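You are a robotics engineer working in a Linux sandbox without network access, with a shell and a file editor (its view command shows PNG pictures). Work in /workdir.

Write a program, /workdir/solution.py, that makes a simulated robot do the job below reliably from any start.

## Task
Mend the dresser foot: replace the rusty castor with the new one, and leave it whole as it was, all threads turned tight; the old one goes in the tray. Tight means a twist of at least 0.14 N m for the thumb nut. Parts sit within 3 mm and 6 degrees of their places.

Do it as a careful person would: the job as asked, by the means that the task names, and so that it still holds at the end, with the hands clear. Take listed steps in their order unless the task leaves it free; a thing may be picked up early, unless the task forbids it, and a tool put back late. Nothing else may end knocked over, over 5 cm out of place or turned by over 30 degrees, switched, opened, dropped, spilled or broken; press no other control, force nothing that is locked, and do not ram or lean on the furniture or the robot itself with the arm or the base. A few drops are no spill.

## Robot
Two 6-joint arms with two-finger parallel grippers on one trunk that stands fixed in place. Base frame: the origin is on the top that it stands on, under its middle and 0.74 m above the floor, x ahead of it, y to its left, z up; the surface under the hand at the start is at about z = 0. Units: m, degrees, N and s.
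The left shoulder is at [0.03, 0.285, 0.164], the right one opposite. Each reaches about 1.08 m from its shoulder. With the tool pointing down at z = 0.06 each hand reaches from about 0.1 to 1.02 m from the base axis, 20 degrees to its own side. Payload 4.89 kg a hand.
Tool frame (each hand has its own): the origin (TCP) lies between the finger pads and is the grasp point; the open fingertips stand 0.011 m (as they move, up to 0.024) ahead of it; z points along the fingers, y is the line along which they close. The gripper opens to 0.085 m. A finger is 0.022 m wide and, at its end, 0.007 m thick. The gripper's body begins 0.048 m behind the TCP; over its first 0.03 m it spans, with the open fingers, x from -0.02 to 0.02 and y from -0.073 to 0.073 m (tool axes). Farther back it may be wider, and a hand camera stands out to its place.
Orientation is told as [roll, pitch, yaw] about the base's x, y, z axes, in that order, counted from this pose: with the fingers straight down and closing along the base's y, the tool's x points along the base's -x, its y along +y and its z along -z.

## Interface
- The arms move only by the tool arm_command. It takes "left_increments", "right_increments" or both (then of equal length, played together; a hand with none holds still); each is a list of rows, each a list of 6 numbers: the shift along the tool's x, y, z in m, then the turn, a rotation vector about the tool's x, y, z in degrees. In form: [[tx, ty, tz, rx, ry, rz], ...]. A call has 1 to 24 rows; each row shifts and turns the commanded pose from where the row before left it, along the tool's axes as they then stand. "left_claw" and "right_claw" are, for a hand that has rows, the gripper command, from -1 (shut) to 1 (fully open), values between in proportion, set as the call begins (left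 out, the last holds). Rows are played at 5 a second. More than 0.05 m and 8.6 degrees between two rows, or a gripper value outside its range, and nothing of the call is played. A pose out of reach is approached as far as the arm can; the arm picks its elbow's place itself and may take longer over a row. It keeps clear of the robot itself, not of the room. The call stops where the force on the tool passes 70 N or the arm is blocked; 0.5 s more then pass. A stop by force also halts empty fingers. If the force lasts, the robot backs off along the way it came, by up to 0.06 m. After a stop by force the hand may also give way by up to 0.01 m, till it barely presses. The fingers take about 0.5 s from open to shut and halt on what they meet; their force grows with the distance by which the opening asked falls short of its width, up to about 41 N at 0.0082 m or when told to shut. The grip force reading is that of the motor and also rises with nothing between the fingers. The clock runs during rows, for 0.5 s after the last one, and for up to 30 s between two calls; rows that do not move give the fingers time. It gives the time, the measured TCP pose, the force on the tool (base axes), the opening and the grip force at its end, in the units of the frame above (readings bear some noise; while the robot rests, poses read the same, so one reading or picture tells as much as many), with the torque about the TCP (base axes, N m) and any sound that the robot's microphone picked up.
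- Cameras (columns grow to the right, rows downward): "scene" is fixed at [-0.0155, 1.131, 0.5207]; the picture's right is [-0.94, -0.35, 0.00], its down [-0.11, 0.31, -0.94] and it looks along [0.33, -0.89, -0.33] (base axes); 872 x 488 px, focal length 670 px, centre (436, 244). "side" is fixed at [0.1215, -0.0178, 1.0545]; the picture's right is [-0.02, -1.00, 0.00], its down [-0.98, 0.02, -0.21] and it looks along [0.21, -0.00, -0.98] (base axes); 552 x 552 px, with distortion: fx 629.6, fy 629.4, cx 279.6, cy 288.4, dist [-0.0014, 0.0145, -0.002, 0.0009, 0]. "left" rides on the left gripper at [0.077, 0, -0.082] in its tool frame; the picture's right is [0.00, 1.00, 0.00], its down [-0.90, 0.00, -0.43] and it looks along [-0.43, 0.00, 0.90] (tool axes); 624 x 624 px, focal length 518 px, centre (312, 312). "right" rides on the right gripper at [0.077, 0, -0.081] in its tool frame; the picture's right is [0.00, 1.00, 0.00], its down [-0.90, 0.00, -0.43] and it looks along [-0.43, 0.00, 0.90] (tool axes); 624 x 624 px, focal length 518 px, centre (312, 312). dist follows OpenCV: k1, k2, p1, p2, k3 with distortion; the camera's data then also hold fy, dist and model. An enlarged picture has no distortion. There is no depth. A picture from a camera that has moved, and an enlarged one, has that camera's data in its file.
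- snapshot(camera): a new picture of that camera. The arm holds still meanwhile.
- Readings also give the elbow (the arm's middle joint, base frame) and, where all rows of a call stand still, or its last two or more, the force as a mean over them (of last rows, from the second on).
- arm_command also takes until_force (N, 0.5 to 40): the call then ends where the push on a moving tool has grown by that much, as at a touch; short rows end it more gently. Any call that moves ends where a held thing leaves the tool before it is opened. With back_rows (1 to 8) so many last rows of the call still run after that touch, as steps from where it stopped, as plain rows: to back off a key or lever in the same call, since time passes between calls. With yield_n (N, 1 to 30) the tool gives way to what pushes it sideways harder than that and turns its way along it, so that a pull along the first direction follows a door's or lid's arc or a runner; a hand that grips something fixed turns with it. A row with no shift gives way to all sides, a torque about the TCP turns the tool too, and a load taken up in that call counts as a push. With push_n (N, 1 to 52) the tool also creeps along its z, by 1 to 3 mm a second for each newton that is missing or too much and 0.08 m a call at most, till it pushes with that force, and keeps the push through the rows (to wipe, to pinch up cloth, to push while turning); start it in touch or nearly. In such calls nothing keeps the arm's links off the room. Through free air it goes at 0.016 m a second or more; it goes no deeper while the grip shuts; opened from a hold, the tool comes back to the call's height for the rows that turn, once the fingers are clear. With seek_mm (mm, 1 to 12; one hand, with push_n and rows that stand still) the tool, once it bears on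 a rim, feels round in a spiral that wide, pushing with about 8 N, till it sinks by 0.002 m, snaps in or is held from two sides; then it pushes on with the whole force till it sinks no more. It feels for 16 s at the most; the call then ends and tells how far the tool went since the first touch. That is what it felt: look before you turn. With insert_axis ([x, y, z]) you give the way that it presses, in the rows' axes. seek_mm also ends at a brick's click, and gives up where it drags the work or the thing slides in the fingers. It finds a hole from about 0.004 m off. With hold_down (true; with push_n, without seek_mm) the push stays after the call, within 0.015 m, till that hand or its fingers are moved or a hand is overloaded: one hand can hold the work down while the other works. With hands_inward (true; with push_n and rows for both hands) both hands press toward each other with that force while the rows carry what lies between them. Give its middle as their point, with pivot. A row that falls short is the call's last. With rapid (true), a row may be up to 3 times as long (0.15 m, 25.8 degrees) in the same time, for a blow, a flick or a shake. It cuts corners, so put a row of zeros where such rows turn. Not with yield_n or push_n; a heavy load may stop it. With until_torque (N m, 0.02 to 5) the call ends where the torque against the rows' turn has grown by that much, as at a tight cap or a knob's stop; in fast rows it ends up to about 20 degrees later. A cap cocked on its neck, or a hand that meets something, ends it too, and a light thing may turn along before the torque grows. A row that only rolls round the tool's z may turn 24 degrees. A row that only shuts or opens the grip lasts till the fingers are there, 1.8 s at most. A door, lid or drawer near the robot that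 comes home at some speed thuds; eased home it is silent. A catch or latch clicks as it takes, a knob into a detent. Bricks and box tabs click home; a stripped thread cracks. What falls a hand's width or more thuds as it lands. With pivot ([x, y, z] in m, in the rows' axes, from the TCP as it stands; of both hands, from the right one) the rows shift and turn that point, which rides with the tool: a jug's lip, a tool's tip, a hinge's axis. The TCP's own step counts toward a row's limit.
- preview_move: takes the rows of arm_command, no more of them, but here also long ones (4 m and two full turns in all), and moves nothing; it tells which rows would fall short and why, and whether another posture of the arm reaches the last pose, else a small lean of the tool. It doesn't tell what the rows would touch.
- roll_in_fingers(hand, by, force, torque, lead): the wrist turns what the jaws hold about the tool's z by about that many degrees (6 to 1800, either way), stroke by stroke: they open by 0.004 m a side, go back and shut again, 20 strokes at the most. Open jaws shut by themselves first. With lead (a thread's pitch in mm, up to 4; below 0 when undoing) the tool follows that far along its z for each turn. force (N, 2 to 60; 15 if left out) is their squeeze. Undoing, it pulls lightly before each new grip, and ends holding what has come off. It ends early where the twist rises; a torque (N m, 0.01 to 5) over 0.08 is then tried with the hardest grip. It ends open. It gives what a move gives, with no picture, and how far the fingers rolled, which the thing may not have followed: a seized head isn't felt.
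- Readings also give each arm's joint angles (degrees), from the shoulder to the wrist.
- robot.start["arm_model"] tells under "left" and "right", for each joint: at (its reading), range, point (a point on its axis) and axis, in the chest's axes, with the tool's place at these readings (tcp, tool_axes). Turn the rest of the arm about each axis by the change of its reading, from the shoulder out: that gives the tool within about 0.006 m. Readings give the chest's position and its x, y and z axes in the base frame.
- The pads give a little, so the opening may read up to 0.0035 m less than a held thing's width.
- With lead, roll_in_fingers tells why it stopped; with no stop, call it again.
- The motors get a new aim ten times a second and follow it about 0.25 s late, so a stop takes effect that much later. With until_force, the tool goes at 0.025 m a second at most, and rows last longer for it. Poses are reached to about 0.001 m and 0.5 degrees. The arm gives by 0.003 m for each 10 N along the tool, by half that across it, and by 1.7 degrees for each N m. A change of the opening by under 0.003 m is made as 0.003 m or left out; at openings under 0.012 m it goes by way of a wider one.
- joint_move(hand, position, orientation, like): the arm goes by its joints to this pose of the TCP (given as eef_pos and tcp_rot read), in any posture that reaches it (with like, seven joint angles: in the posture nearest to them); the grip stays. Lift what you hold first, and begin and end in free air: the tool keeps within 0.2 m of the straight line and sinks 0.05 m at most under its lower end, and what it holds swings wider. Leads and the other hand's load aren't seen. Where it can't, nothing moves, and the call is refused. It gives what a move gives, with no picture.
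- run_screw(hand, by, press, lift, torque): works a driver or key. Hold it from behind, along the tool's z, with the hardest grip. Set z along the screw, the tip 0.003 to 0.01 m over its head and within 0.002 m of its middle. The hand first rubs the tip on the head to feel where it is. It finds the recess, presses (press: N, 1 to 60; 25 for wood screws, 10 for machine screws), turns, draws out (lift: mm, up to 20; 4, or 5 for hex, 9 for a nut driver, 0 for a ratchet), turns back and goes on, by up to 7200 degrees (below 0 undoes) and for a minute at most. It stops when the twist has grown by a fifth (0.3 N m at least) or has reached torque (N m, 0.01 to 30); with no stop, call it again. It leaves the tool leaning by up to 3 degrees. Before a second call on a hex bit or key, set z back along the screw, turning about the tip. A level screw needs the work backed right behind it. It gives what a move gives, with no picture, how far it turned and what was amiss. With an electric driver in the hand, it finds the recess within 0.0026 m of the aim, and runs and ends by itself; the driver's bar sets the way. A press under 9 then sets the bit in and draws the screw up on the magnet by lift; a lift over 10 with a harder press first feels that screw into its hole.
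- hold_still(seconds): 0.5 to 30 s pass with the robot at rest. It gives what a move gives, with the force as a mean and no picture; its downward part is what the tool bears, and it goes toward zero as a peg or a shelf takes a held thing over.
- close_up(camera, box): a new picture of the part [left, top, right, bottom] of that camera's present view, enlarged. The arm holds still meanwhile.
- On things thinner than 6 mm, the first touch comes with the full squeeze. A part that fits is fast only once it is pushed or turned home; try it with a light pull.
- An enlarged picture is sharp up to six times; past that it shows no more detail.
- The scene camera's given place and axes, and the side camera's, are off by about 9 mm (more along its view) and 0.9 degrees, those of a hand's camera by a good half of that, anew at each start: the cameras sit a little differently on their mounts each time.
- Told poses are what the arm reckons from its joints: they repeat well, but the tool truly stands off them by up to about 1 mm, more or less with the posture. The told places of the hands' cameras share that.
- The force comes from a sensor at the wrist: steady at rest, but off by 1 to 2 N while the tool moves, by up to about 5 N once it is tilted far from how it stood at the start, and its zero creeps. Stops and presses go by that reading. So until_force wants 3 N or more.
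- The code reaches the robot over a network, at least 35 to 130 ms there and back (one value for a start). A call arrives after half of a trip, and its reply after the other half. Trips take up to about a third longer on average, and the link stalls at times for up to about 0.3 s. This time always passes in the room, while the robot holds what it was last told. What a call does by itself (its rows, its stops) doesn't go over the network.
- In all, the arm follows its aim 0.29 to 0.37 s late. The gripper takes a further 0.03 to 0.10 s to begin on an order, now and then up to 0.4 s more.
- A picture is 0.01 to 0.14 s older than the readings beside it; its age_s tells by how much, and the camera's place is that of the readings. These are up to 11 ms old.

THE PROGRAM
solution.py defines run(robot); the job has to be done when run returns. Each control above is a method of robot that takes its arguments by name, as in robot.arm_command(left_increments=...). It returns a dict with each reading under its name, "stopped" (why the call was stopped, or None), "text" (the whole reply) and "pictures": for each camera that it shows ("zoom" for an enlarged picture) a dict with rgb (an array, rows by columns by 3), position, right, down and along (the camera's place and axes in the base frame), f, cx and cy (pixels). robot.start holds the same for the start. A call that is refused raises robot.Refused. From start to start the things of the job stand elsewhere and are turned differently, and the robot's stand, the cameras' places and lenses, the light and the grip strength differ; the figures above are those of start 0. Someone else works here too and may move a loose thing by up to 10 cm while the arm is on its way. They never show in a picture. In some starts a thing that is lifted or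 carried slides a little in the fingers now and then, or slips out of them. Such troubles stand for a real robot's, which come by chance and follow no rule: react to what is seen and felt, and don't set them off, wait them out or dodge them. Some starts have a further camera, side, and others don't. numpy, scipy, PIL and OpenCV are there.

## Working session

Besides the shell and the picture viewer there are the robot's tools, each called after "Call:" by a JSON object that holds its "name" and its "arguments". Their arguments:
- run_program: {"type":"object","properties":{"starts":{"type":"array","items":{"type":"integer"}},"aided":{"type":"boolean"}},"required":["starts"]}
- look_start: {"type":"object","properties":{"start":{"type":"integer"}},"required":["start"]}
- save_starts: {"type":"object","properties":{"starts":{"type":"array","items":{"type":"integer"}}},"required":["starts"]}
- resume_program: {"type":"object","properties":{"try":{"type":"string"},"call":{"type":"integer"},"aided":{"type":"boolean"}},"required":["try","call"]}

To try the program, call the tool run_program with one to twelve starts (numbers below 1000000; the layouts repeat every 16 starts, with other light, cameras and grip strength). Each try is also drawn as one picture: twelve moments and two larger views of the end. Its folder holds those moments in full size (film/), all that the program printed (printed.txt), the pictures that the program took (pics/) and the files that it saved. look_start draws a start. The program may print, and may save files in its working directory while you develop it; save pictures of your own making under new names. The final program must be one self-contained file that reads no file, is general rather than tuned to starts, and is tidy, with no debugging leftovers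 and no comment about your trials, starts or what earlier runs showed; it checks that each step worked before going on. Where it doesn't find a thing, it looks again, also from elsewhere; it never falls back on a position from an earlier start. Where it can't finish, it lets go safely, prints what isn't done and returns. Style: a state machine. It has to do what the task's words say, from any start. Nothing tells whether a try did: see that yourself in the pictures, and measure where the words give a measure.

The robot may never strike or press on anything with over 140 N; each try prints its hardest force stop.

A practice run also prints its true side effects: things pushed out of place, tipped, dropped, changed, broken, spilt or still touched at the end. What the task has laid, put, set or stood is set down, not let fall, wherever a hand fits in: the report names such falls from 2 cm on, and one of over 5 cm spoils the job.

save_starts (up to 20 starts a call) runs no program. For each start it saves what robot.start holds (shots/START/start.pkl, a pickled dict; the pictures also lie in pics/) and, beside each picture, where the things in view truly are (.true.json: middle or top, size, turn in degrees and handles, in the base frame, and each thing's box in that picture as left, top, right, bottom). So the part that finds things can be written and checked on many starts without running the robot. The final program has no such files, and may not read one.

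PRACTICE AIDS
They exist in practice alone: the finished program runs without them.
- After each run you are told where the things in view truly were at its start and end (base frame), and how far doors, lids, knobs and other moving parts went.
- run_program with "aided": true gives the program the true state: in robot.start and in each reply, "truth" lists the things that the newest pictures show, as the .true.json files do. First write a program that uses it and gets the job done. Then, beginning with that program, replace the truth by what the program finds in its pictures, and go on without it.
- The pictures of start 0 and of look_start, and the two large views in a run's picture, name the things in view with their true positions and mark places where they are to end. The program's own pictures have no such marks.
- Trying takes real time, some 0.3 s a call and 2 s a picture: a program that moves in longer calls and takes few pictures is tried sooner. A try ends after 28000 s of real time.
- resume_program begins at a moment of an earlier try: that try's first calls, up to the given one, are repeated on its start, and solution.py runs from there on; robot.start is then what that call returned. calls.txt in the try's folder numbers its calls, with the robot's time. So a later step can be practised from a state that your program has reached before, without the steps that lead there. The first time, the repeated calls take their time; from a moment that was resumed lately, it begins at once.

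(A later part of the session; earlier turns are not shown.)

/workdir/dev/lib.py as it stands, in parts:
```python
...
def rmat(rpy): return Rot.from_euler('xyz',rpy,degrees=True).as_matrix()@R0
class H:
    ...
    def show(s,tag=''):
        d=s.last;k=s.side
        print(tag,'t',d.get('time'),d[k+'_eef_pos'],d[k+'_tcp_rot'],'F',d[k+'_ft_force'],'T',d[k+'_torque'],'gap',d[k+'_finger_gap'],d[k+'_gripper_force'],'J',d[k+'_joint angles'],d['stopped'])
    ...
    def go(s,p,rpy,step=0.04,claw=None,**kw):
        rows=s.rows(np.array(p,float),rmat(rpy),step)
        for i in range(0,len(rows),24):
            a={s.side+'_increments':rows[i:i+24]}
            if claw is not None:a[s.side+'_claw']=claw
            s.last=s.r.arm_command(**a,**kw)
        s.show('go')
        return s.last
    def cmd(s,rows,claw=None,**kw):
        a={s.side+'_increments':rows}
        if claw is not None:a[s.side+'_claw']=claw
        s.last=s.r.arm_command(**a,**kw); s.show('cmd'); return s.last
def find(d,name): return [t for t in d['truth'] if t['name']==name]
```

Call:
{"name": "run_program", "arguments": {"starts": [0], "aided": true}}

```text
start 0: the program ran to its end; ended at 14 s after 18 calls; force stops 0; side effects: none; picture: runs/002_start0/film.png
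truly, at the start (base frame, m): dresser foot middle [0.359, 0.004, 0.04], turned -68.0 degrees; new castor middle [0.213, -0.276, 0.014], turned -32.0 degrees; thumb nut middle [0.392, 0.008, 0.06], turned -68.0 degrees; thumb nut middle [0.296, 0.022, 0.06], turned -68.0 degrees; thumb nut middle [0.332, -0.068, 0.06], turned -68.0 degrees; rusty castor middle [0.353, -0.008, 0.054], turned -68.0 degrees; scrap tray top [0.274, 0.241, 0.013], turned -88.0 degrees; dresser foot leaflet middle [0.652, -0.135, 0.133], turned -87.0 degrees; rusty castor wheel middle [0.331, -0.017, 0.09], turned to -0.0 degrees (shut 0.0, open 360.0); rusty castor fork middle [0.339, -0.013, 0.067], turned to 0.0 degrees (shut 0.0, open 360.0); new castor wheel middle [0.2, -0.296, 0.05], turned to 0.0 degrees (shut 0.0, open 360.0); new castor fork middle [0.205, -0.288, 0.027], turned to -0.0 degrees (shut 0.0, open 360.0); castor work board middle [0.337, -0.002, 0.005], turned -88.0 degrees; tray middle [0.274, 0.241, 0.023], turned -88.0 degrees
truly, at the end (base frame, m): dresser foot middle [0.359, 0.004, 0.04], turned -68.0 degrees; new castor middle [0.213, -0.276, 0.014], turned -32.0 degrees; thumb nut middle [0.392, 0.008, 0.06], turned -68.0 degrees; thumb nut middle [0.296, 0.022, 0.06], turned -68.0 degrees; thumb nut middle [0.332, -0.068, 0.06], turned -68.0 degrees; rusty castor middle [0.353, -0.008, 0.054], turned -68.0 degrees; scrap tray top [0.274, 0.241, 0.013], turned -88.0 degrees; new castor wheel middle [0.2, -0.296, 0.05], turned to 0.0 degrees (shut 0.0, open 360.0); new castor fork middle [0.205, -0.288, 0.027], turned to -0.0 degrees (shut 0.0, open 360.0); rusty castor wheel middle [0.331, -0.017, 0.09], turned to -0.0 degrees (shut 0.0, open 360.0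); rusty castor fork middle [0.339, -0.013, 0.067], turned to 0.0 degrees (shut 0.0, open 360.0); castor work board middle [0.337, -0.002, 0.005], turned -88.0 degrees; dresser foot leaflet middle [0.652, -0.135, 0.133], turned -87.0 degrees; tray middle [0.274, 0.241, 0.023], turned -88.0 degrees
truly, parts that move: rusty castor wheel turns from 0 (shut) to 360 (open) degrees: -0 at the start, -0 to -0 on the way, -0 at the end; rusty castor fork turns from 0 (shut) to 360 (open) degrees: 0 at the start, 0 to 0 on the way, 0 at the end; new castor wheel turns from 0 (shut) to 360 (open) degrees: 0 at the start, 0 to 0 on the way, 0 at the end; new castor fork turns from 0 (shut) to 360 (open) degrees: -0 at the start, -0 to -0 on the way, -0 at the end
9, 0.5831]
right_eef_pos: [0.4, -0.1499, 0.3003]
right_tcp_rot: [-0.2, -0.1, 0.1]
right_ft_force: [0.2, -0.3, -0.4]
right_torque: [0.06, 0.01, -0.01]
right_finger_gap: 0.0852
right_gripper_force: 0.1
right_joint angles: [20.6, -10.4, 0.0, 106.2, 95.8, 90.2, 20.5]
right_elbow: [-0.014, -0.4399, 0.582]
right joints allow a turn about the tool's z of: [150.0, -190.0]
chest position: [0.0, 0.0, 0.1641]
chest axes: [[1.0, 0.0, 0.0], [0.0, 1.0, 0.0], [0.0, 0.0, 1.0]] dict_keys(['stopped', 'text', 'time', 'left_eef_pos', 'left_tcp_rot', 'left_ft_force', 'left_torque', 'left_finger_gap', 'left_gripper_force', 'left_joint angles', 'left_elbow', 'right_eef_pos', 'right_tcp_rot', 'right_ft_force', 'right_torque', 'right_finger_gap', 'right_gripper_force', 'right_joint angles', 'right_elbow', "right joints allow a turn about the tool's z of", 'chest position', 'chest axes', 'truth', 'pictures']) dict_keys([])
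1.78 times; it has an f, cx and cy of its own dict_keys(['stopped', 'text', '1.78 times; it has an f, cx and cy of its own', 'truth', 'pictures']) {'position': array([ 0.1215, -0.0178,  1.0545]), 'right': array([-0.0177, -0.9998,  0.    ]), 'down': array([-0.9773,  0.0173, -0.2112]), 'along': array([ 0.2112, -0.0037, -0.9774]), 'f': 1122.5, 'cx': 141.8, 'cy': 512.7, 'age_s': 0.03, 'rgb': (552, 552, 3)}
go t 3.8 [0.3098, -0.0132, 0.2203] [0.0, 0.0, 0.1] F [0.0, -0.4, 0.2] T [0.08, -0.02, 0.01] gap 0.0852 0.0 J [42.2, -1.7, 0.0, 110.5, 108.8, 90.0, 42.1] None
taken dict_keys(['stopped', 'text', 'taken', 'truth', 'pictures'])
go t 5.1 [0.3299, -0.0128, 0.14] [0.2, 0.1, 0.1] F [-0.2, -0.2, 0.3] T [0.02, -0.05, 0.01] gap 0.0852 0.0 J [40.4, 4.8, 0.0, 116.8, 121.6, 89.8, 40.3] None
go t 6.8 [0.38, -0.0126, 0.1603] [0.0, 25.5, -0.2] F [0.3, -2.1, 0.1] T [0.27, 0.06, -0.14] gap 0.0852 0.1 J [30.6, 16.4, 0.0, 96.9, 91.0, 77.3, 28.3] None
go t 8.4 [0.3111, -0.0132, 0.2196] [0.3, 0.2, -0.2] F [0.0, 0.3, -0.2] T [-0.04, -0.01, -0.03] gap 0.0852 0.0 J [41.9, -1.7, 0.0, 110.6, 109.0, 89.7, 42.1] None
go t 10.8 [0.1961, -0.2869, 0.2009] [0.0, -0.2, 0.3] F [-0.3, 0.1, 0.0] T [-0.01, -0.04, 0.0] gap 0.0852 0.1 J [-0.4, -56.6, 0.0, 140.1, 83.6, 90.0, -0.7] None
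go t 11.9 [0.1957, -0.2874, 0.1493] [-0.2, 0.0, -0.2] F [-0.3, -0.2, 0.3] T [0.03, -0.06, 0.02] gap 0.0852 0.1 J [-0.2, -57.0, 0.0, 147.6, 90.5, 90.2, 0.0] None
go t 13.4 [0.1953, -0.2869, 0.2002] [-0.2, -0.1, 0.3] F [-0.1, -0.3, -0.1] T [0.02, -0.02, -0.02] gap 0.0852 0.1 J [-0.1, -56.6, 0.0, 140.1, 83.6, 90.2, -0.4] None
```

```bash
cd /workdir/runs/002_start0; ls . pics film; cat calls.txt | cut -c1-250; head -c 600 printed.txt
```

```text
.:
calls.txt
film
film.png
pics
printed.txt
solution.py

film:
00_0s.png
01_0s.png
02_5s.png
03_5s.png
04_5s.png
05_5s.png
06_11s.png
07_11s.png
08_11s.png
09_11s.png
10_14s.png
11_14s.png

pics:
000_left.json
000_left.png
000_right.json
000_right.png
000_scene.json
000_scene.png
000_side.json
000_side.png
002_zoom.json
002_zoom.png
004_right.json
004_right.png
007_right.json
007_right.png
008_zoom.json
008_zoom.png
010_right.json
010_right.png
011_zoom.json
011_zoom.png
016_right.json
016_right.png
017_zoom.json
017_zoom.png
019_zoom.json
019_zoom.png
020_zoom.json
020_zoom.png
1 1.8 s arm_command
2 1.8 s close_up
3 3.8 s arm_command
4 3.8 s snapshot
5 5.1 s arm_command
6 5.2 s snapshot
7 5.3 s close_up
8 6.8 s arm_command
9 6.8 s snapshot
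10 6.9 s close_up
11 8.4 s arm_command
12 10.8 s arm_command
13 11.9 s arm_command
14 11.9 s snapshot
15 12.0 s close_up
16 13.4 s arm_command
17 13.5 s close_up
18 13.6 s close_up
['stopped', 'text', 'time', 'left_eef_pos', 'left_tcp_rot', 'left_ft_force', 'left_torque', 'left_finger_gap', 'left_gripper_force', 'left_joint angles', 'left_elbow', 'right_eef_pos', 'right_tcp_rot', 'right_ft_force', 'right_torque', 'right_finger_gap', 'right_gripper_force', 'right_joint angles', 'right_elbow', 'chest position', 'chest axes', 'truth', 'pictures', 'arm_model']
[{'name': 'dresser foot', 'centre': [0.359, 0.004, 0.04], 'size': [0.198, 0.178, 0.062], 'yaw': -68.0, 'tilt': 0, 'foot_top_z': [0.009, 0.071]}, {'name': 'new castor', 'centre': [0.213, -0.276, 0.014], 'size': [0.125, 
```

```bash
cd /workdir; cat > dev/mm.py <<'E'
import sys,cv2,numpy as np
out=sys.argv[1]; cols=int(sys.argv[2]); sz=int(sys.argv[3]); fs=sys.argv[4:]
ims=[]
for f in fs:
    im=cv2.imread(f); h,w=im.shape[:2]; k=sz/max(h,w)
    im=cv2.resize(im,None,fx=k,fy=k,interpolation=cv2.INTER_AREA if k<1 else cv2.INTER_CUBIC)
    g=min(3,225/np.percentile(im,99.5)); im=np.clip(im*g,0,255).astype(np.uint8)
    c=np.zeros((sz,sz,3),np.uint8); c[:im.shape[0],:im.shape[1]]=im[:sz,:sz]
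    cv2.putText(c,f.split('/')[-1][:-4],(4,16),0,0.5,(0,255,255),1); ims.append(c)
while len(ims)%cols: ims.append(ims[0]*0)
cv2.imwrite(out,np.vstack([np.hstack(ims[i:i+cols]) for i in range(0,len(ims),cols)]))
E
P=runs/002_start0/pics; python3 dev/mm.py dev/a.png 3 624 $P/002_zoom.png $P/004_right.png $P/007_right.png $P/008_zoom.png $P/010_right.png $P/011_zoom.png $P/017_zoom.png $P/019_zoom.png $P/020_zoom.png
```

```text
(no output)
```

View /workdir/dev/a.png

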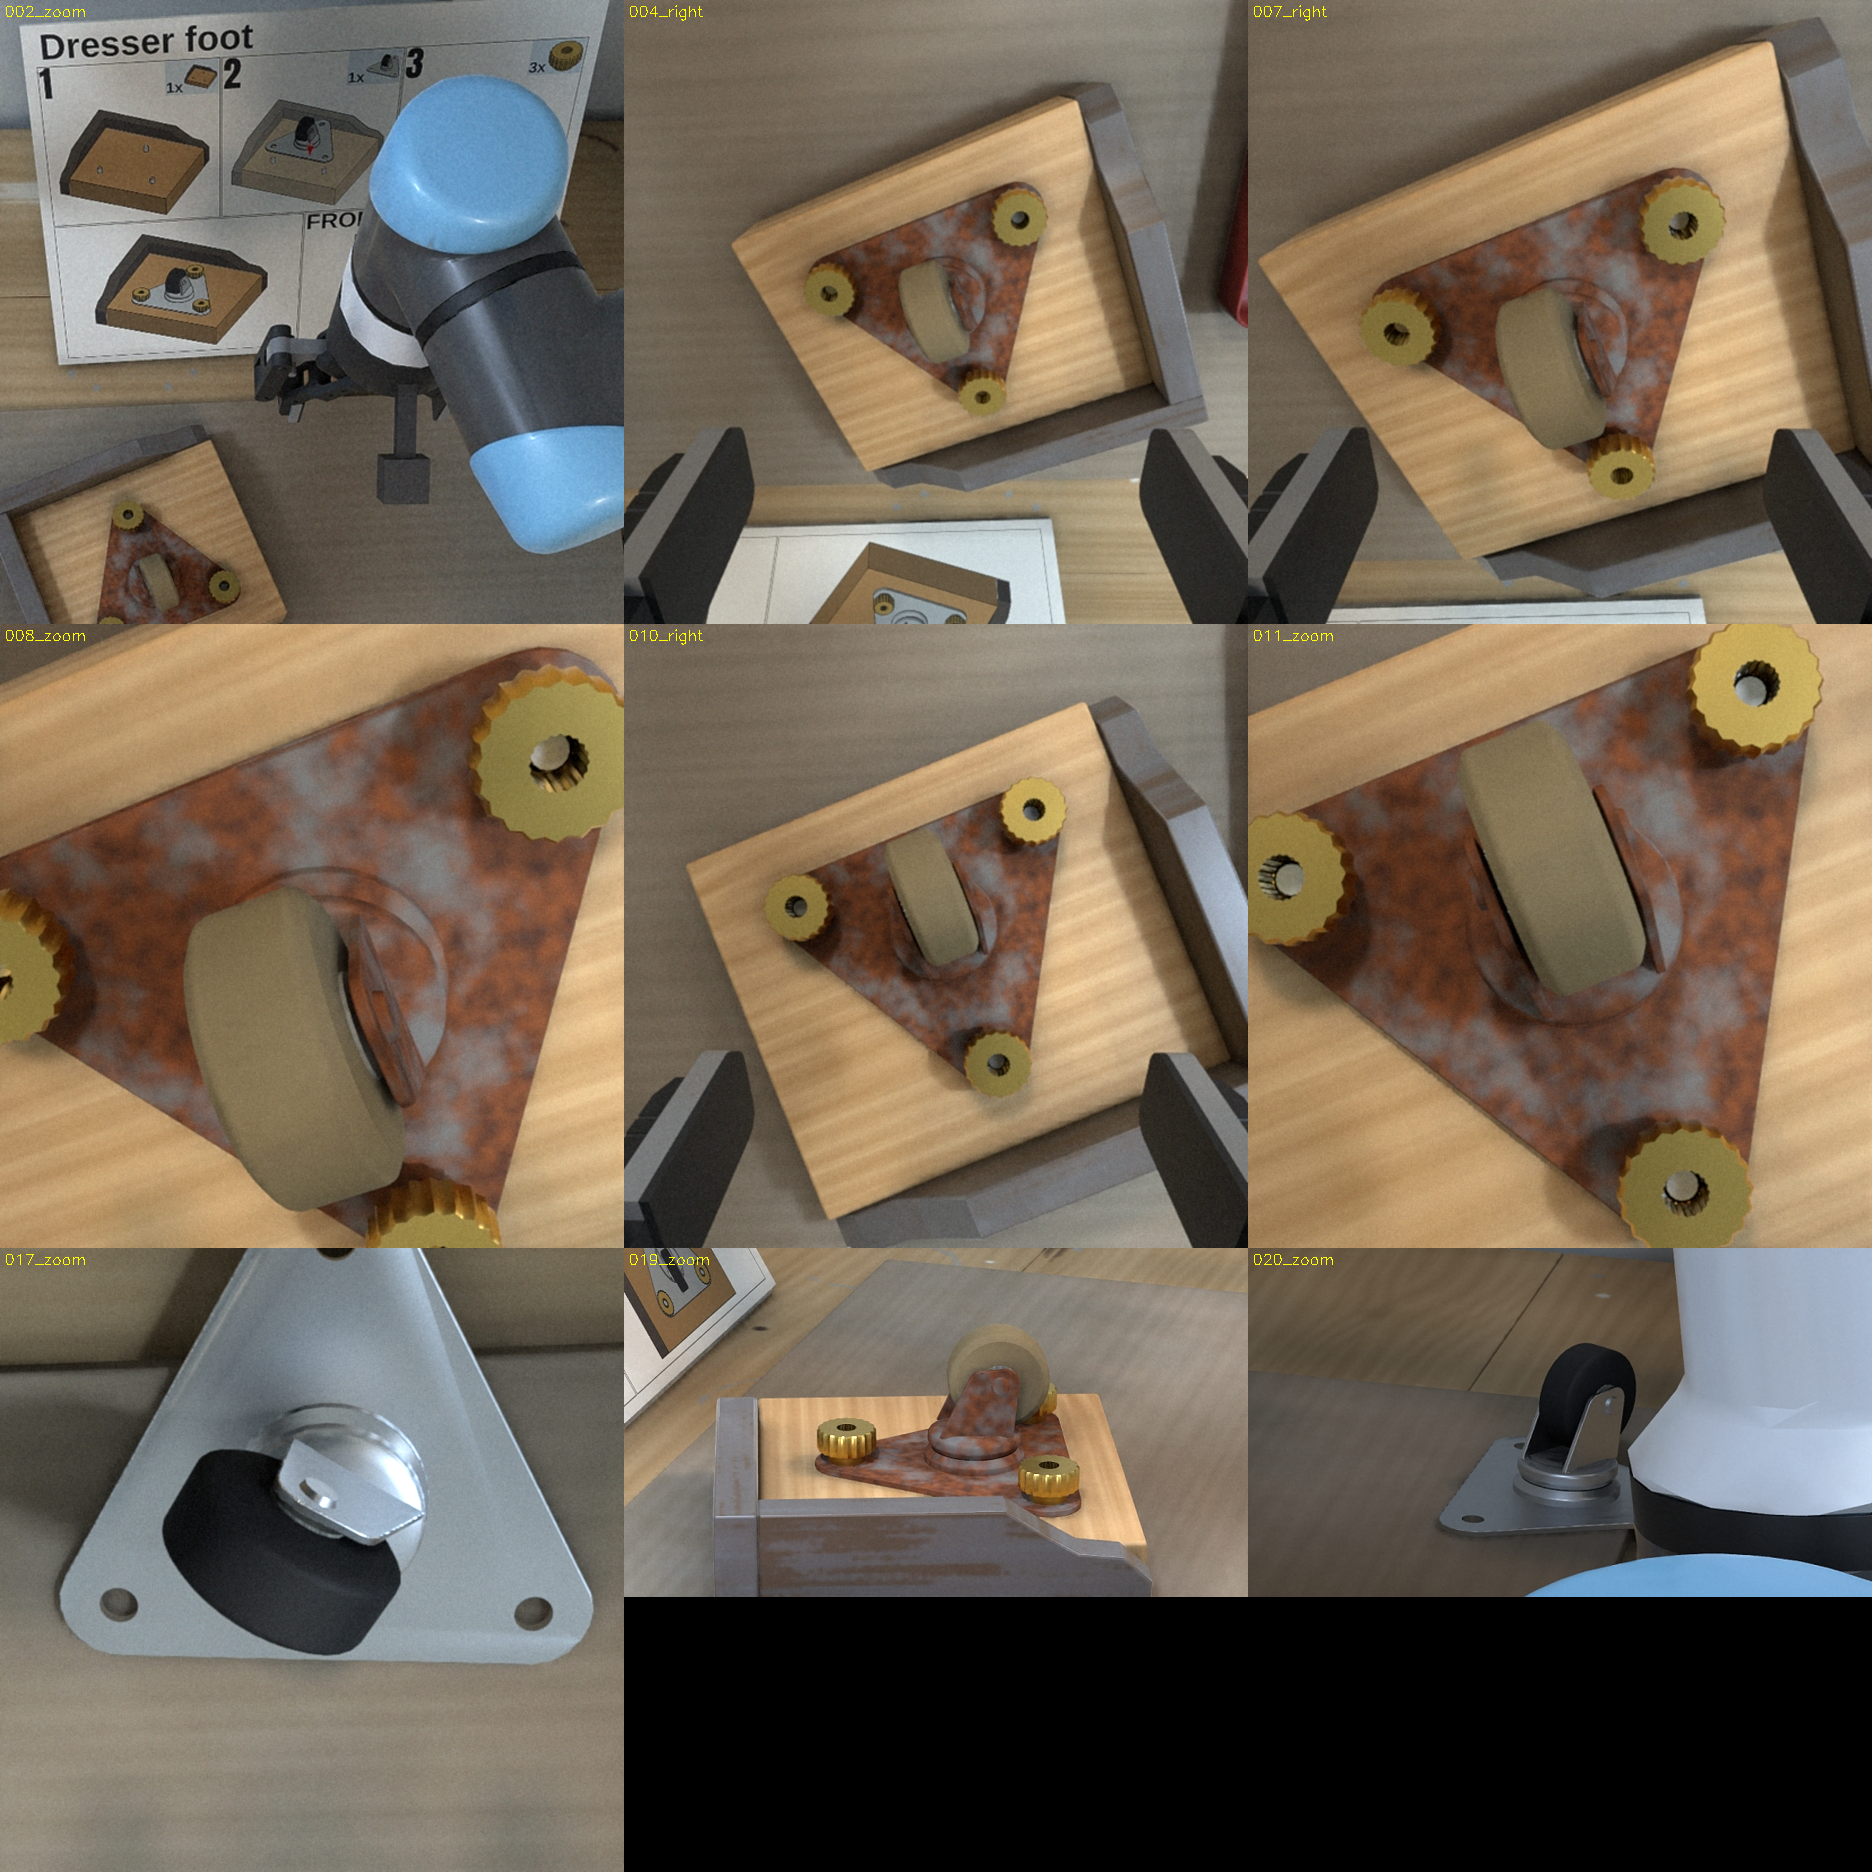

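```bash
cd /workdir; cat dev/lib.py > solution.py; cat >> solution.py <<'E'
def short(r): return '\n'.join(l for l in r['text'].split('\n') if not l.startswith(('left_','right_','chest')))
def run(robot):
    st=robot.start
    h=H(robot,'right'); l=H(robot,'left')
    n=np.array(find(st,'new castor fork')[0]['pivot'])
    nuts=[np.array(t['centre']) for t in find(st,'thumb nut')]
    for yaw in (0,90,-90,150):
        rows=h.rows(np.array([n[0],n[1],0.25]),rmat([0,0,yaw]),step=1,ang=400)+[[0,0,0.05,0,0,0]]*4
        r=robot.preview_move(right_increments=rows); print(yaw,r['text'],list(r.keys()))
    for yaw in (0,90,-90):
        rows=l.rows(np.array([n[0],n[1],0.25]),rmat([0,0,yaw]),step=1,ang=400)+[[0,0,0.05,0,0,0]]*4
        r=robot.preview_move(left_increments=rows); print('L',yaw,r['text'])
    p=nuts[2]
    h.go([p[0],p[1],0.25],[0,0,0])
    h.go([p[0],p[1],0.13],[0,0,-35],claw=-0.05)
    robot.snapshot(camera='right')
    h.go([p[0],p[1],0.080],[0,0,-35],until_force=5)
    robot.snapshot(camera='right')
    robot.close_up(camera='scene',box=[405,170,540,300])
    r=robot.roll_in_fingers(hand='right',by=-720,lead=-1.0); h.last=r; print(short(r),list(r.keys())); h.show()
    robot.snapshot(camera='right'); print(find(robot.snapshot(camera='right'),'thumb nut'))
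    robot.close_up(camera='scene',box=[405,170,540,300])
    for i in range(3):
        r=robot.roll_in_fingers(hand='right',by=-1800,lead=-1.0); h.last=r; print(short(r)); h.show()
        print(find(robot.snapshot(camera='right'),'thumb nut'))
        robot.close_up(camera='scene',box=[405,170,540,300])
        if r['right_finger_gap']<0.027: break
E
```

```text
(no output)
```

Call:
{"name": "run_program", "arguments": {"starts": [0], "aided": true}}

```text
start 0: the program ran to its end; ended at 279 s after 26 calls; force stops 0; side effects: castor nut2 is still touched; picture: runs/003_start0/film.png
truly, at the start (base frame, m): dresser foot middle [0.359, 0.004, 0.04], turned -68.0 degrees; new castor middle [0.213, -0.276, 0.014], turned -32.0 degrees; thumb nut middle [0.392, 0.008, 0.06], turned -68.0 degrees; thumb nut middle [0.296, 0.022, 0.06], turned -68.0 degrees; thumb nut middle [0.332, -0.068, 0.06], turned -68.0 degrees; rusty castor middle [0.353, -0.008, 0.054], turned -68.0 degrees; scrap tray top [0.274, 0.241, 0.013], turned -88.0 degrees; dresser foot leaflet middle [0.652, -0.135, 0.133], turned -87.0 degrees; rusty castor wheel middle [0.331, -0.017, 0.09], turned to -0.0 degrees (shut 0.0, open 360.0); rusty castor fork middle [0.339, -0.013, 0.067], turned to 0.0 degrees (shut 0.0, open 360.0); new castor wheel middle [0.2, -0.296, 0.05], turned to 0.0 degrees (shut 0.0, open 360.0); new castor fork middle [0.205, -0.288, 0.027], turned to -0.0 degrees (shut 0.0, open 360.0); castor work board middle [0.337, -0.002, 0.005], turned -88.0 degrees; tray middle [0.274, 0.241, 0.023], turned -88.0 degrees
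truly, at the end (base frame, m): dresser foot middle [0.358, 0.008, 0.04], turned -69.0 degrees; new castor middle [0.213, -0.276, 0.014], turned -32.0 degrees; thumb nut middle [0.391, 0.011, 0.06], turned -68.0 degrees; thumb nut middle [0.295, 0.025, 0.06], turned -68.0 degrees; thumb nut middle [0.33, -0.065, 0.073], turned 20.0 degrees; rusty castor middle [0.352, -0.004, 0.054], turned -68.0 degrees; scrap tray top [0.274, 0.241, 0.013], turned -88.0 degrees; rusty castor wheel middle [0.33, -0.005, 0.09], turned to -76.0 degrees (shut 0.0, open 360.0); rusty castor fork middle [0.338, -0.009, 0.067], turned to -44.4 degrees (shut 0.0, open 360.0); castor work board middle [0.337, -0.002, 0.005], turned -88.0 degrees; new castor fork middle [0.205, -0.288, 0.027], turned to -0.0 degrees (shut 0.0, open 360.0); new castor wheel middle [0.2, -0.296, 0.05], turned to -0.0 degrees (shut 0.0, open 360.0); dresser foot leaflet middle [0.652, -0.135, 0.133], turned -87.0 degrees; tray middle [0.274, 0.241, 0.023], turned -88.0 degrees
truly, parts that move: rusty castor wheel turns from 0 (shut) to 360 (open) degrees: -0 at the start, -76 to -0 on the way, -76 at the end; rusty castor fork turns from 0 (shut) to 360 (open) degrees: 0 at the start, -44.4 to 0 on the way, -44.4 at the end; new castor wheel turns from 0 (shut) to 360 (open) degrees: 0 at the start, 0 to 0 on the way, -0 at the end; new castor fork turns from 0 (shut) to 360 (open) degrees: -0 at the start, -0 to -0 on the way, -0 at the end
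9, 0.02, -0.01] gap 0.036 0.1 J [34.8, 4.6, 0.0, 127.0, 131.2, 89.5, -109.5] None
[{'name': 'thumb nut', 'centre': [0.392, 0.011, 0.06], 'size': [0.025, 0.025, 0.015], 'yaw': -68.0, 'tilt': 0, 'foot_top_z': [0.052, 0.067]}, {'name': 'thumb nut', 'centre': [0.296, 0.025, 0.06], 'size': [0.025, 0.025, 0.015], 'yaw': -68.0, 'tilt': 0, 'foot_top_z': [0.052, 0.067]}, {'name': 'thumb nut', 'centre': [0.332, -0.065, 0.062], 'size': [0.025, 0.025, 0.015], 'yaw': -58.0, 'tilt': 0, 'foot_top_z': [0.055, 0.07]}]
time: 145.4
fingers rolled: -940.0
strokes: 6
 t 145.4 [0.3314, -0.065, 0.088] [0.0, -0.6, -176.0] F [0.3, -0.1, -0.4] T [-0.01, 0.02, 0.0] gap 0.0351 0.0 J [35.0, 4.3, 0.0, 126.6, 130.3, 89.7, -149.0] None
[{'name': 'thumb nut', 'centre': [0.392, 0.011, 0.06], 'size': [0.025, 0.025, 0.015], 'yaw': -69.0, 'tilt': 0, 'foot_top_z': [0.052, 0.067]}, {'name': 'thumb nut', 'centre': [0.296, 0.026, 0.06], 'size': [0.025, 0.025, 0.015], 'yaw': -69.0, 'tilt': 0, 'foot_top_z': [0.052, 0.067]}, {'name': 'thumb nut', 'centre': [0.331, -0.065, 0.066], 'size': [0.025, 0.025, 0.015], 'yaw': 161.0, 'tilt': 0, 'foot_top_z': [0.058, 0.073]}]
time: 215.1
fingers rolled: -597.0
strokes: 6
 t 215.1 [0.3308, -0.0649, 0.0901] [1.1, 0.3, 65.2] F [-0.3, -0.6, 0.4] T [0.09, -0.05, 0.03] gap 0.0348 0.0 J [34.8, 4.1, 0.0, 126.4, 129.6, 89.2, -30.5] None
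[{'name': 'thumb nut', 'centre': [0.391, 0.011, 0.06], 'size': [0.025, 0.025, 0.015], 'yaw': -69.0, 'tilt': 0, 'foot_top_z': [0.052, 0.067]}, {'name': 'thumb nut', 'centre': [0.295, 0.026, 0.06], 'size': [0.025, 0.025, 0.015], 'yaw': -69.0, 'tilt': 0, 'foot_top_z': [0.052, 0.067]}, {'name': 'thumb nut', 'centre': [0.331, -0.065, 0.067], 'size': [0.025, 0.025, 0.015], 'yaw': 22.0, 'tilt': 0, 'foot_top_z': [0.06, 0.075]}]
time: 278.5
fingers rolled: -481.0
strokes: 8
stopped: it has come off its thread and is still held
 t 278.5 [0.3309, -0.0653, 0.0957] [-0.7, -1.5, -156.8] F [-0.4, -0.6, -0.1] T [0.09, -0.05, 0.0] gap 0.0249 40.7 J [34.6, 3.6, 0.0, 125.7, 127.9, 89.0, -168.6] it has come off its thread and is still held
[{'name': 'thumb nut', 'centre': [0.391, 0.011, 0.06], 'size': [0.025, 0.025, 0.015], 'yaw': -68.0, 'tilt': 0, 'foot_top_z': [0.052, 0.067]}, {'name': 'thumb nut', 'centre': [0.295, 0.025, 0.06], 'size': [0.025, 0.025, 0.015], 'yaw': -68.0, 'tilt': 0, 'foot_top_z': [0.052, 0.067]}, {'name': 'thumb nut', 'centre': [0.33, -0.065, 0.073], 'size': [0.025, 0.025, 0.015], 'yaw': 20.0, 'tilt': 2, 'foot_top_z': [0.064, 0.081]}]
```

```bash
cd /workdir/runs/003_start0; cat calls.txt | tr '\n' ';'; grep -v "^\[{" printed.txt | cut -c1-420 | head -60; ls pics | grep png | tr '\n' ' '; cd /workdir; P=runs/003_start0/pics; python3 dev/mm.py dev/a.png 4 460 $(ls $P/*.png | tail -n +5)
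```

```text
1 0.1 s preview_move;2 0.1 s preview_move;3 0.2 s preview_move;4 0.3 s preview_move;5 0.3 s preview_move;6 0.4 s preview_move;7 0.4 s preview_move;8 2.7 s arm_command;9 4.5 s arm_command;10 4.5 s snapshot;11 7.3 s arm_command;12 7.3 s snapshot;13 7.4 s close_up;14 69.7 s roll_in_fingers;15 69.7 s snapshot;16 69.8 s snapshot;17 69.8 s close_up;18 145.4 s roll_in_fingers;19 145.4 s snapshot;20 145.5 s close_up;21 215.1 s roll_in_fingers;22 215.1 s snapshot;23 215.2 s close_up;24 278.5 s roll_in_fingers;25 278.6 s snapshot;26 278.6 s close_up;0 right hand would fall short: row 4, 5 (row 4: the arm would meet the robot's body; short by 0.043 m and 0.0 degrees; no clear posture reaches the last pose from here; it does with the tool turned by [-15.0, 0.0, 0.0] degrees about the base axes) ['stopped', 'text', 'right hand would fall short', 'truth', 'pictures']
90 right hand would fall short: row 3, 4, 5 (row 3: the arm would meet the robot's body; short by 0.026 m and 0.0 degrees; no clear posture reaches the last pose from here; it does with the tool turned by [-15.0, 0.0, 0.0] degrees about the base axes) ['stopped', 'text', 'right hand would fall short', 'truth', 'pictures']
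-90 right hand would fall short: row 3, 4, 5 (row 3: the arm would meet the robot's body; short by 0.026 m and 0.0 degrees; no clear posture reaches the last pose from here; it does with the tool turned by [0.0, 15.0, 0.0] degrees about the base axes) ['stopped', 'text', 'right hand would fall short', 'truth', 'pictures']
150 right hand would fall short: row 5 (row 5: the arm would meet the robot's body; short by 0.023 m and 0.0 degrees; no clear posture reaches the last pose from here; it does with the tool turned by [-7.0, -13.0, 0.0] degrees about the base axes) ['stopped', 'text', 'right hand would fall short', 'truth', 'pictures']
L 0 left hand would fall short: row 3, 4, 5 (row 3: the arm would meet the other arm; short by 0.036 m and 0.0 degrees; no clear posture reaches the last pose from here; it does with the tool turned by [-21.0, 21.0, 0.0] degrees about the base axes)
L 90 left hand would fall short: row 2, 3, 4, 5 (row 2: the arm would meet the other arm; short by 0.011 m and 0.0 degrees; no clear posture reaches the last pose from here; it does with the tool turned by [-11.0, 11.0, 0.0] degrees about the base axes)
L -90 left hand would fall short: row 2, 3, 4, 5 (row 2: the arm would meet the other arm; short by 0.011 m and 0.0 degrees; no clear posture reaches the last pose from here; it does with the tool turned by [0.0, 15.0, 0.0] degrees about the base axes)
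go t 2.7 [0.3318, -0.0682, 0.2496] [-0.2, -0.1, 0.1] F [0.3, -0.4, -0.2] T [0.06, 0.03, 0.02] gap 0.0852 0.1 J [34.9, -7.6, 0.0, 111.4, 103.7, 90.2, 34.8] None
go t 4.5 [0.3326, -0.0679, 0.1303] [0.0, 0.3, -34.9] F [-0.5, 0.0, 0.6] T [-0.02, -0.1, 0.02] gap 0.0408 0.0 J [34.6, -0.3, 0.0, 123.8, 123.4, 89.7, 69.5] None
go t 7.3 [0.3318, -0.068, 0.0798] [0.0, -0.2, -35.3] F [0.0, 0.0, 0.2] T [-0.02, -0.01, 0.02] gap 0.0408 0.0 J [34.9, 4.8, 0.0, 127.8, 132.7, 90.1, 70.2] None
time: 69.7
fingers rolled: -720.0
strokes: 6 ['stopped', 'text', 'time', 'left_eef_pos', 'left_tcp_rot', 'left_ft_force', 'left_mean force', 'left_torque', 'left_finger_gap', 'left_gripper_force', 'left_joint angles', 'left_elbow', 'right_eef_pos', 'right_tcp_rot', 'right_ft_force', 'right_mean force', 'right_torque', 'right_finger_gap', 'right_gripper_force', 'right_joint angles', 'right_elbow', 'chest position', 'chest axes', 'fingers rolled', 'str
 t 69.7 [0.3314, -0.0652, 0.0847] [0.2, -0.6, 144.3] F [0.1, -0.7, -0.4] T [0.09, 0.02, -0.01] gap 0.036 0.1 J [34.8, 4.6, 0.0, 127.0, 131.2, 89.5, -109.5] None
time: 145.4
fingers rolled: -940.0
strokes: 6
 t 145.4 [0.3314, -0.065, 0.088] [0.0, -0.6, -176.0] F [0.3, -0.1, -0.4] T [-0.01, 0.02, 0.0] gap 0.0351 0.0 J [35.0, 4.3, 0.0, 126.6, 130.3, 89.7, -149.0] None
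time: 215.1
fingers rolled: -597.0
strokes: 6
 t 215.1 [0.3308, -0.0649, 0.0901] [1.1, 0.3, 65.2] F [-0.3, -0.6, 0.4] T [0.09, -0.05, 0.03] gap 0.0348 0.0 J [34.8, 4.1, 0.0, 126.4, 129.6, 89.2, -30.5] None
time: 278.5
fingers rolled: -481.0
strokes: 8
stopped: it has come off its thread and is still held
 t 278.5 [0.3309, -0.0653, 0.0957] [-0.7, -1.5, -156.8] F [-0.4, -0.6, -0.1] T [0.09, -0.05, 0.0] gap 0.0249 40.7 J [34.6, 3.6, 0.0, 125.7, 127.9, 89.0, -168.6] it has come off its thread and is still held
000_left.png 000_right.png 000_scene.png 000_side.png 010_right.png 013_right.png 014_zoom.png 017_right.png 018_right.png 019_zoom.png 022_right.png 023_zoom.png 026_right.png 027_zoom.png 030_right.png 031_zoom.png 
```

View /workdir/dev/a.png

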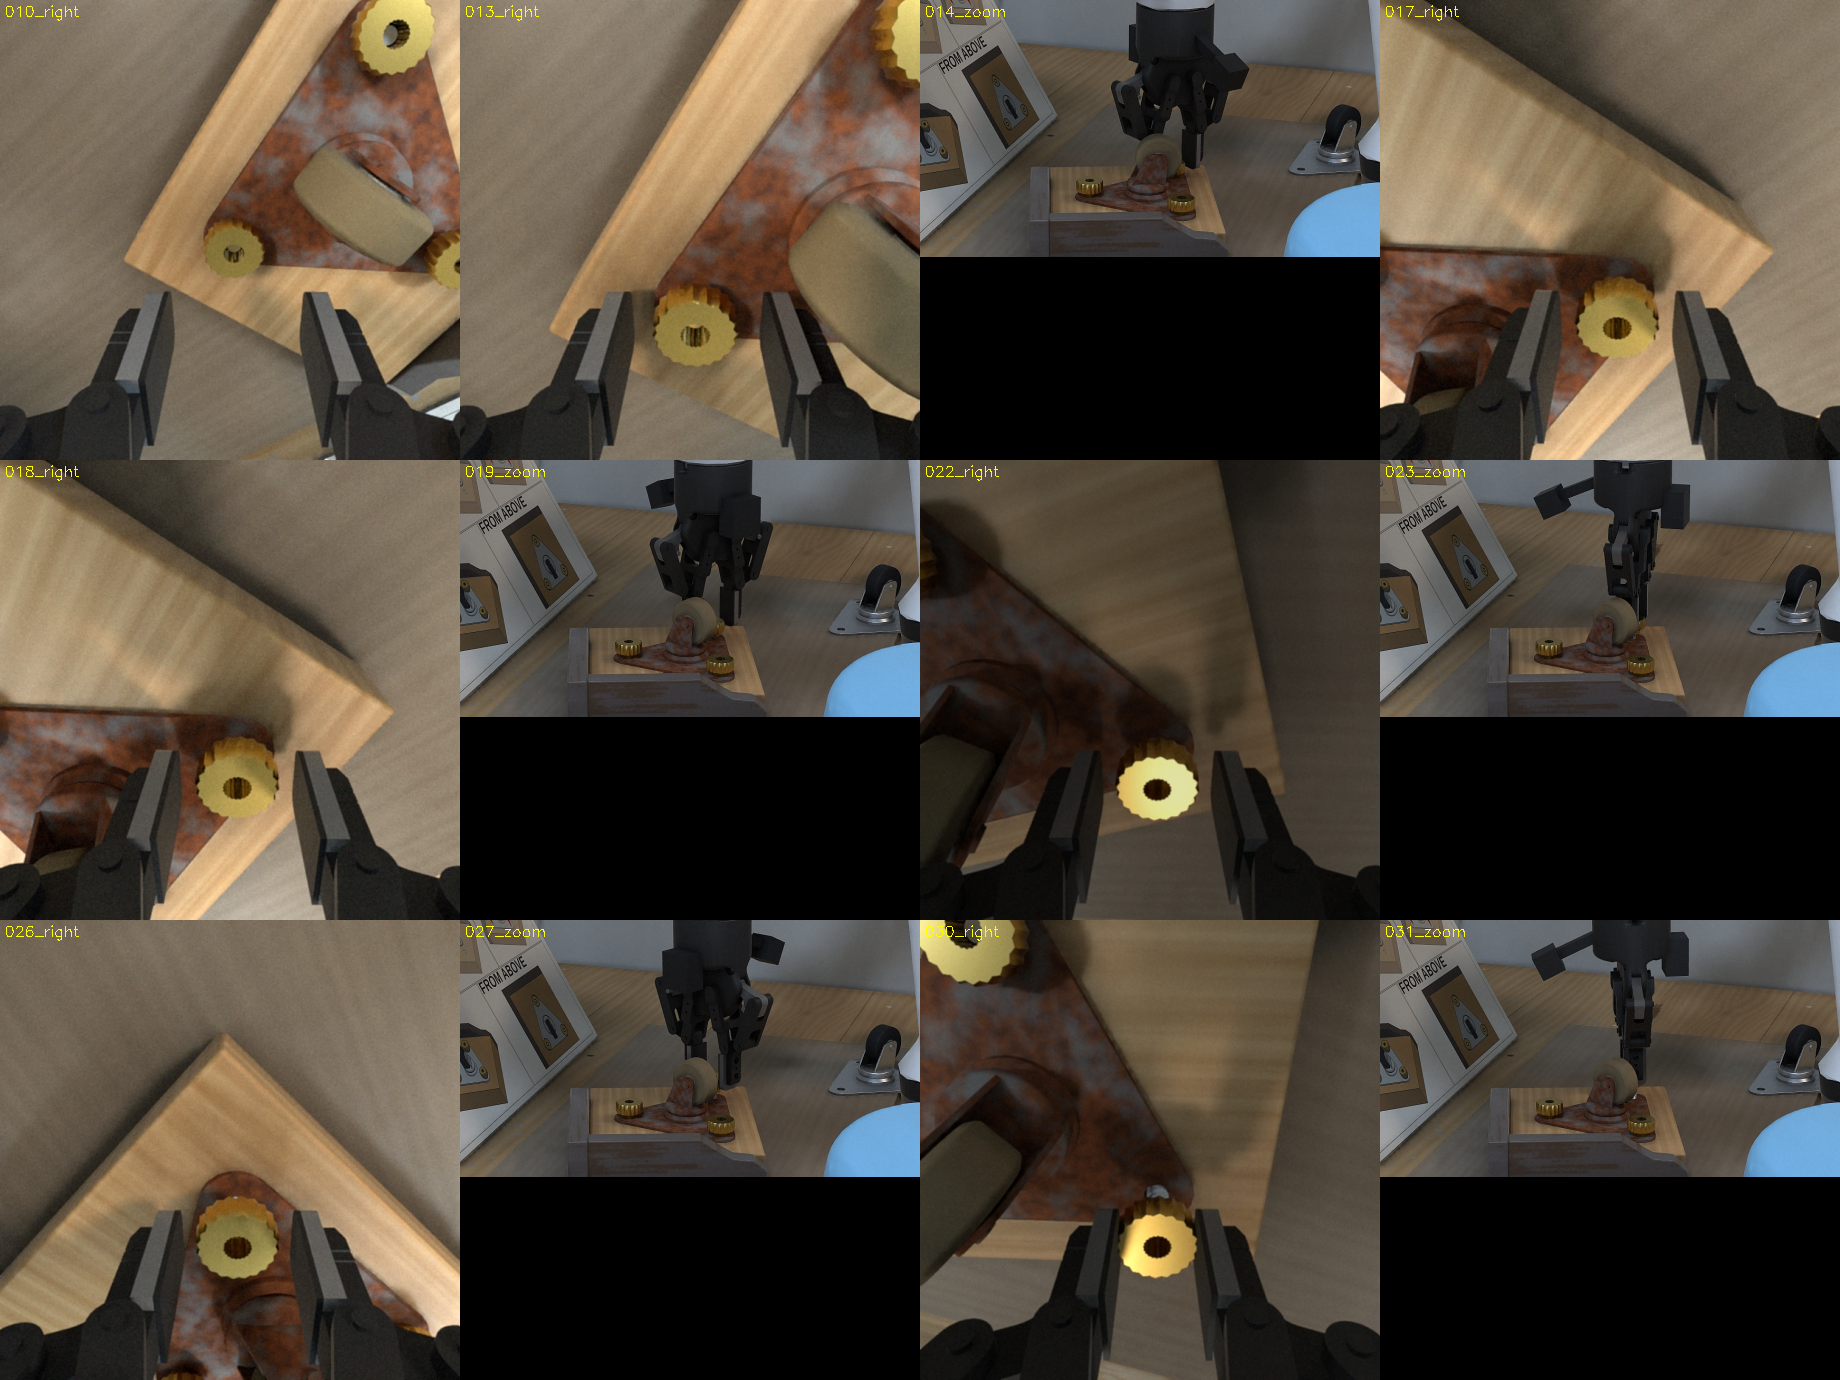

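```bash
cd /workdir; cat dev/lib.py > solution.py; cat >> solution.py <<'E'
import time
def short(r): return '\n'.join(l for l in r['text'].split('\n') if not l.startswith(('left_','right_','chest')))
def claw(g): return g/0.0852*2-1
def run(robot):
    st=robot.start
    h=H(robot,'right'); l=H(robot,'left')
    nuts=[np.array(t['centre']) for t in find(st,'thumb nut')]
    p=nuts[2]
    h.go([p[0],p[1],0.25],[0,0,0])
    h.go([p[0],p[1],0.13],[0,0,-70],claw=claw(0.033))
    print('zero rows')
    for i in range(3): h.cmd([[0]*6])
    print('small rows')
    for i in range(4): h.cmd([[0.0003,0,0,0,0,0]])
    for i in range(4): h.cmd([[0,0.0003,0,0,0,0]])
    for i in range(3): h.cmd([[0,0,0,0.2,0,0]])
    for i in range(4): h.go([p[0],p[1],0.13],[0,0,-70])
    h.go([p[0],p[1],0.083],[0,0,-70],until_force=5)
    for i in range(2): h.go([p[0],p[1],0.083],[0,0,-70])
    # the other hand looks from the side
    l.go([0.45,0.17,0.25],[0,0,0])
    l.go([0.36,0.17,0.20],[0,0,90]); 
    l.go([0.36,0.16,0.14],[-40,0,0]); robot.snapshot(camera='left')
    robot.snapshot(camera='right')
    h.last=l.last
    t0=time.time()
    h.cmd([[0]*6],claw=claw(0.022))
    print(short(h.last))
    for i in range(4):
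        h.cmd([[0,0,-1.25e-3*3/360,0,0,-3]]*2); 
    print(find(robot.snapshot(camera='right'),'thumb nut'))
    h.cmd([[0]*6],claw=claw(0.033))
    h.cmd([[0,0,0,0,0,20]]*3)
    for k in range(3):
        h.cmd([[0]*6],claw=claw(0.022))
        h.cmd([[0,0,-1.25e-3*20/360,0,0,-20]]*4)
        h.cmd([[0]*6],claw=claw(0.033))
        h.cmd([[0,0,0,0,0,20]]*4)
    print(find(robot.snapshot(camera='right'),'thumb nut'))
    print('real',time.time()-t0)
    robot.snapshot(camera='left')
E
```

```text
(no output)
```

Call:
{"name": "run_program", "arguments": {"starts": [0], "aided": true}}

```text
start 0: the program ran to its end; ended at 61 s after 50 calls; force stops 0; side effects: none; picture: runs/004_start0/film.png
truly, at the start (base frame, m): dresser foot middle [0.359, 0.004, 0.04], turned -68.0 degrees; new castor middle [0.213, -0.276, 0.014], turned -32.0 degrees; thumb nut middle [0.392, 0.008, 0.06], turned -68.0 degrees; thumb nut middle [0.296, 0.022, 0.06], turned -68.0 degrees; thumb nut middle [0.332, -0.068, 0.06], turned -68.0 degrees; rusty castor middle [0.353, -0.008, 0.054], turned -68.0 degrees; scrap tray top [0.274, 0.241, 0.013], turned -88.0 degrees; dresser foot leaflet middle [0.652, -0.135, 0.133], turned -87.0 degrees; rusty castor wheel middle [0.331, -0.017, 0.09], turned to -0.0 degrees (shut 0.0, open 360.0); rusty castor fork middle [0.339, -0.013, 0.067], turned to 0.0 degrees (shut 0.0, open 360.0); new castor wheel middle [0.2, -0.296, 0.05], turned to 0.0 degrees (shut 0.0, open 360.0); new castor fork middle [0.205, -0.288, 0.027], turned to -0.0 degrees (shut 0.0, open 360.0); castor work board middle [0.337, -0.002, 0.005], turned -88.0 degrees; tray middle [0.274, 0.241, 0.023], turned -88.0 degrees
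truly, at the end (base frame, m): dresser foot middle [0.359, 0.004, 0.04], turned -68.0 degrees; new castor middle [0.213, -0.276, 0.014], turned -32.0 degrees; thumb nut middle [0.392, 0.008, 0.06], turned -68.0 degrees; thumb nut middle [0.296, 0.022, 0.06], turned -68.0 degrees; thumb nut middle [0.332, -0.068, 0.061], turned 158.0 degrees; rusty castor middle [0.353, -0.007, 0.054], turned -68.0 degrees; scrap tray top [0.274, 0.241, 0.013], turned -88.0 degrees; rusty castor wheel middle [0.331, -0.016, 0.09], turned to -5.3 degrees (shut 0.0, open 360.0); rusty castor fork middle [0.339, -0.012, 0.067], turned to 0.3 degrees (shut 0.0, open 360.0); castor work board middle [0.337, -0.002, 0.005], turned -88.0 degrees; tray middle [0.274, 0.241, 0.023], turned -88.0 degrees; new castor fork middle [0.205, -0.288, 0.027], turned to -0.0 degrees (shut 0.0, open 360.0); new castor wheel middle [0.2, -0.296, 0.05], turned to 0.0 degrees (shut 0.0, open 360.0); dresser foot leaflet middle [0.652, -0.135, 0.133], turned -87.0 degrees
truly, parts that move: rusty castor wheel turns from 0 (shut) to 360 (open) degrees: -0 at the start, -5.3 to -0 on the way, -5.3 at the end; rusty castor fork turns from 0 (shut) to 360 (open) degrees: 0 at the start, 0 to 0.3 on the way, 0.3 at the end; new castor wheel turns from 0 (shut) to 360 (open) degrees: 0 at the start, 0 to 0 on the way, 0 at the end; new castor fork turns from 0 (shut) to 360 (open) degrees: -0 at the start, -0 to -0 on the way, -0 at the end
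0.04, 0.0] gap 0.0324 0.1 J [34.7, 4.5, 0.0, 127.6, 132.2, 89.9, 140.7] None
cmd t 44.8 [0.3322, -0.0679, 0.0828] [-0.1, 0.1, -106.0] F [-0.2, -0.2, 0.2] T [0.01, -0.03, 0.01] gap 0.0249 19.1 J [34.7, 4.5, 0.0, 127.6, 132.2, 89.9, 140.7] None
cmd t 47.1 [0.3315, -0.0682, 0.0831] [-0.2, 0.2, -25.9] F [-3.0, -1.3, 2.0] T [-0.03, 0.1, -0.03] gap 0.0231 17.6 J [34.7, 4.5, 0.0, 127.5, 131.7, 89.9, 60.6] None
cmd t 48.2 [0.3325, -0.068, 0.0831] [-0.2, 0.2, -26.3] F [0.2, -0.2, 0.2] T [0.01, 0.0, -0.01] gap 0.0324 0.1 J [34.7, 4.6, 0.0, 127.4, 131.7, 89.9, 61.0] None
cmd t 49.7 [0.3326, -0.0679, 0.083] [-0.1, 0.1, -106.2] F [0.0, 0.0, 0.5] T [-0.01, -0.02, -0.02] gap 0.0324 0.1 J [34.7, 4.5, 0.0, 127.6, 132.1, 89.8, 140.9] None
cmd t 51.0 [0.3325, -0.0679, 0.0831] [-0.1, 0.1, -106.2] F [-0.5, -0.4, 0.2] T [0.03, -0.07, -0.01] gap 0.0243 18.5 J [34.7, 4.5, 0.0, 127.6, 132.1, 89.8, 140.9] None
cmd t 52.6 [0.3317, -0.0681, 0.0834] [-0.4, 0.3, -26.2] F [-3.2, -1.5, 1.3] T [-0.02, 0.02, -0.02] gap 0.0243 18.9 J [34.7, 4.5, 0.0, 127.3, 131.4, 89.9, 60.9] None
cmd t 53.7 [0.3325, -0.0678, 0.0833] [0.0, 0.0, -26.1] F [0.2, 0.0, 0.3] T [-0.01, -0.01, -0.02] gap 0.0336 0.2 J [34.8, 4.5, 0.0, 127.5, 132.0, 90.0, 60.8] None
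cmd t 55.2 [0.3325, -0.0678, 0.0832] [0.1, -0.1, -106.1] F [-1.0, -0.3, -0.2] T [0.04, -0.16, -0.01] gap 0.0336 0.0 J [34.8, 4.5, 0.0, 127.5, 132.0, 90.1, 140.9] None
cmd t 56.3 [0.3322, -0.0678, 0.0837] [0.0, -0.1, -106.1] F [-0.5, -0.8, 0.2] T [0.08, -0.04, -0.01] gap 0.0249 18.8 J [34.8, 4.5, 0.0, 127.4, 131.8, 90.1, 140.9] None
cmd t 57.9 [0.3313, -0.0683, 0.0842] [-0.2, 0.1, -25.9] F [-3.4, -2.3, 1.0] T [0.13, -0.03, -0.04] gap 0.0249 19.1 J [34.8, 4.4, 0.0, 127.4, 131.6, 90.0, 60.8] None
cmd t 59.0 [0.3324, -0.0678, 0.0841] [-0.2, 0.1, -26.0] F [-0.2, 0.0, 0.1] T [-0.02, -0.04, -0.02] gap 0.0333 0.0 J [34.8, 4.5, 0.0, 127.3, 131.6, 90.0, 60.8] None
cmd t 60.5 [0.3324, -0.0678, 0.084] [-0.1, 0.0, -106.0] F [0.1, -0.4, 0.2] T [0.05, 0.01, -0.03] gap 0.0333 0.1 J [34.7, 4.4, 0.0, 127.4, 131.8, 89.9, 140.7] None
[{'name': 'thumb nut', 'centre': [0.392, 0.008, 0.06], 'size': [0.025, 0.025, 0.015], 'yaw': -68.0, 'tilt': 0, 'foot_top_z': [0.052, 0.067]}, {'name': 'thumb nut', 'centre': [0.296, 0.022, 0.06], 'size': [0.025, 0.025, 0.015], 'yaw': -68.0, 'tilt': 0, 'foot_top_z': [0.052, 0.067]}, {'name': 'thumb nut', 'centre': [0.332, -0.068, 0.061], 'size': [0.025, 0.025, 0.015], 'yaw': 158.0, 'tilt': 0, 'foot_top_z': [0.053, 0.068]}]
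real 40.45352125167847
```

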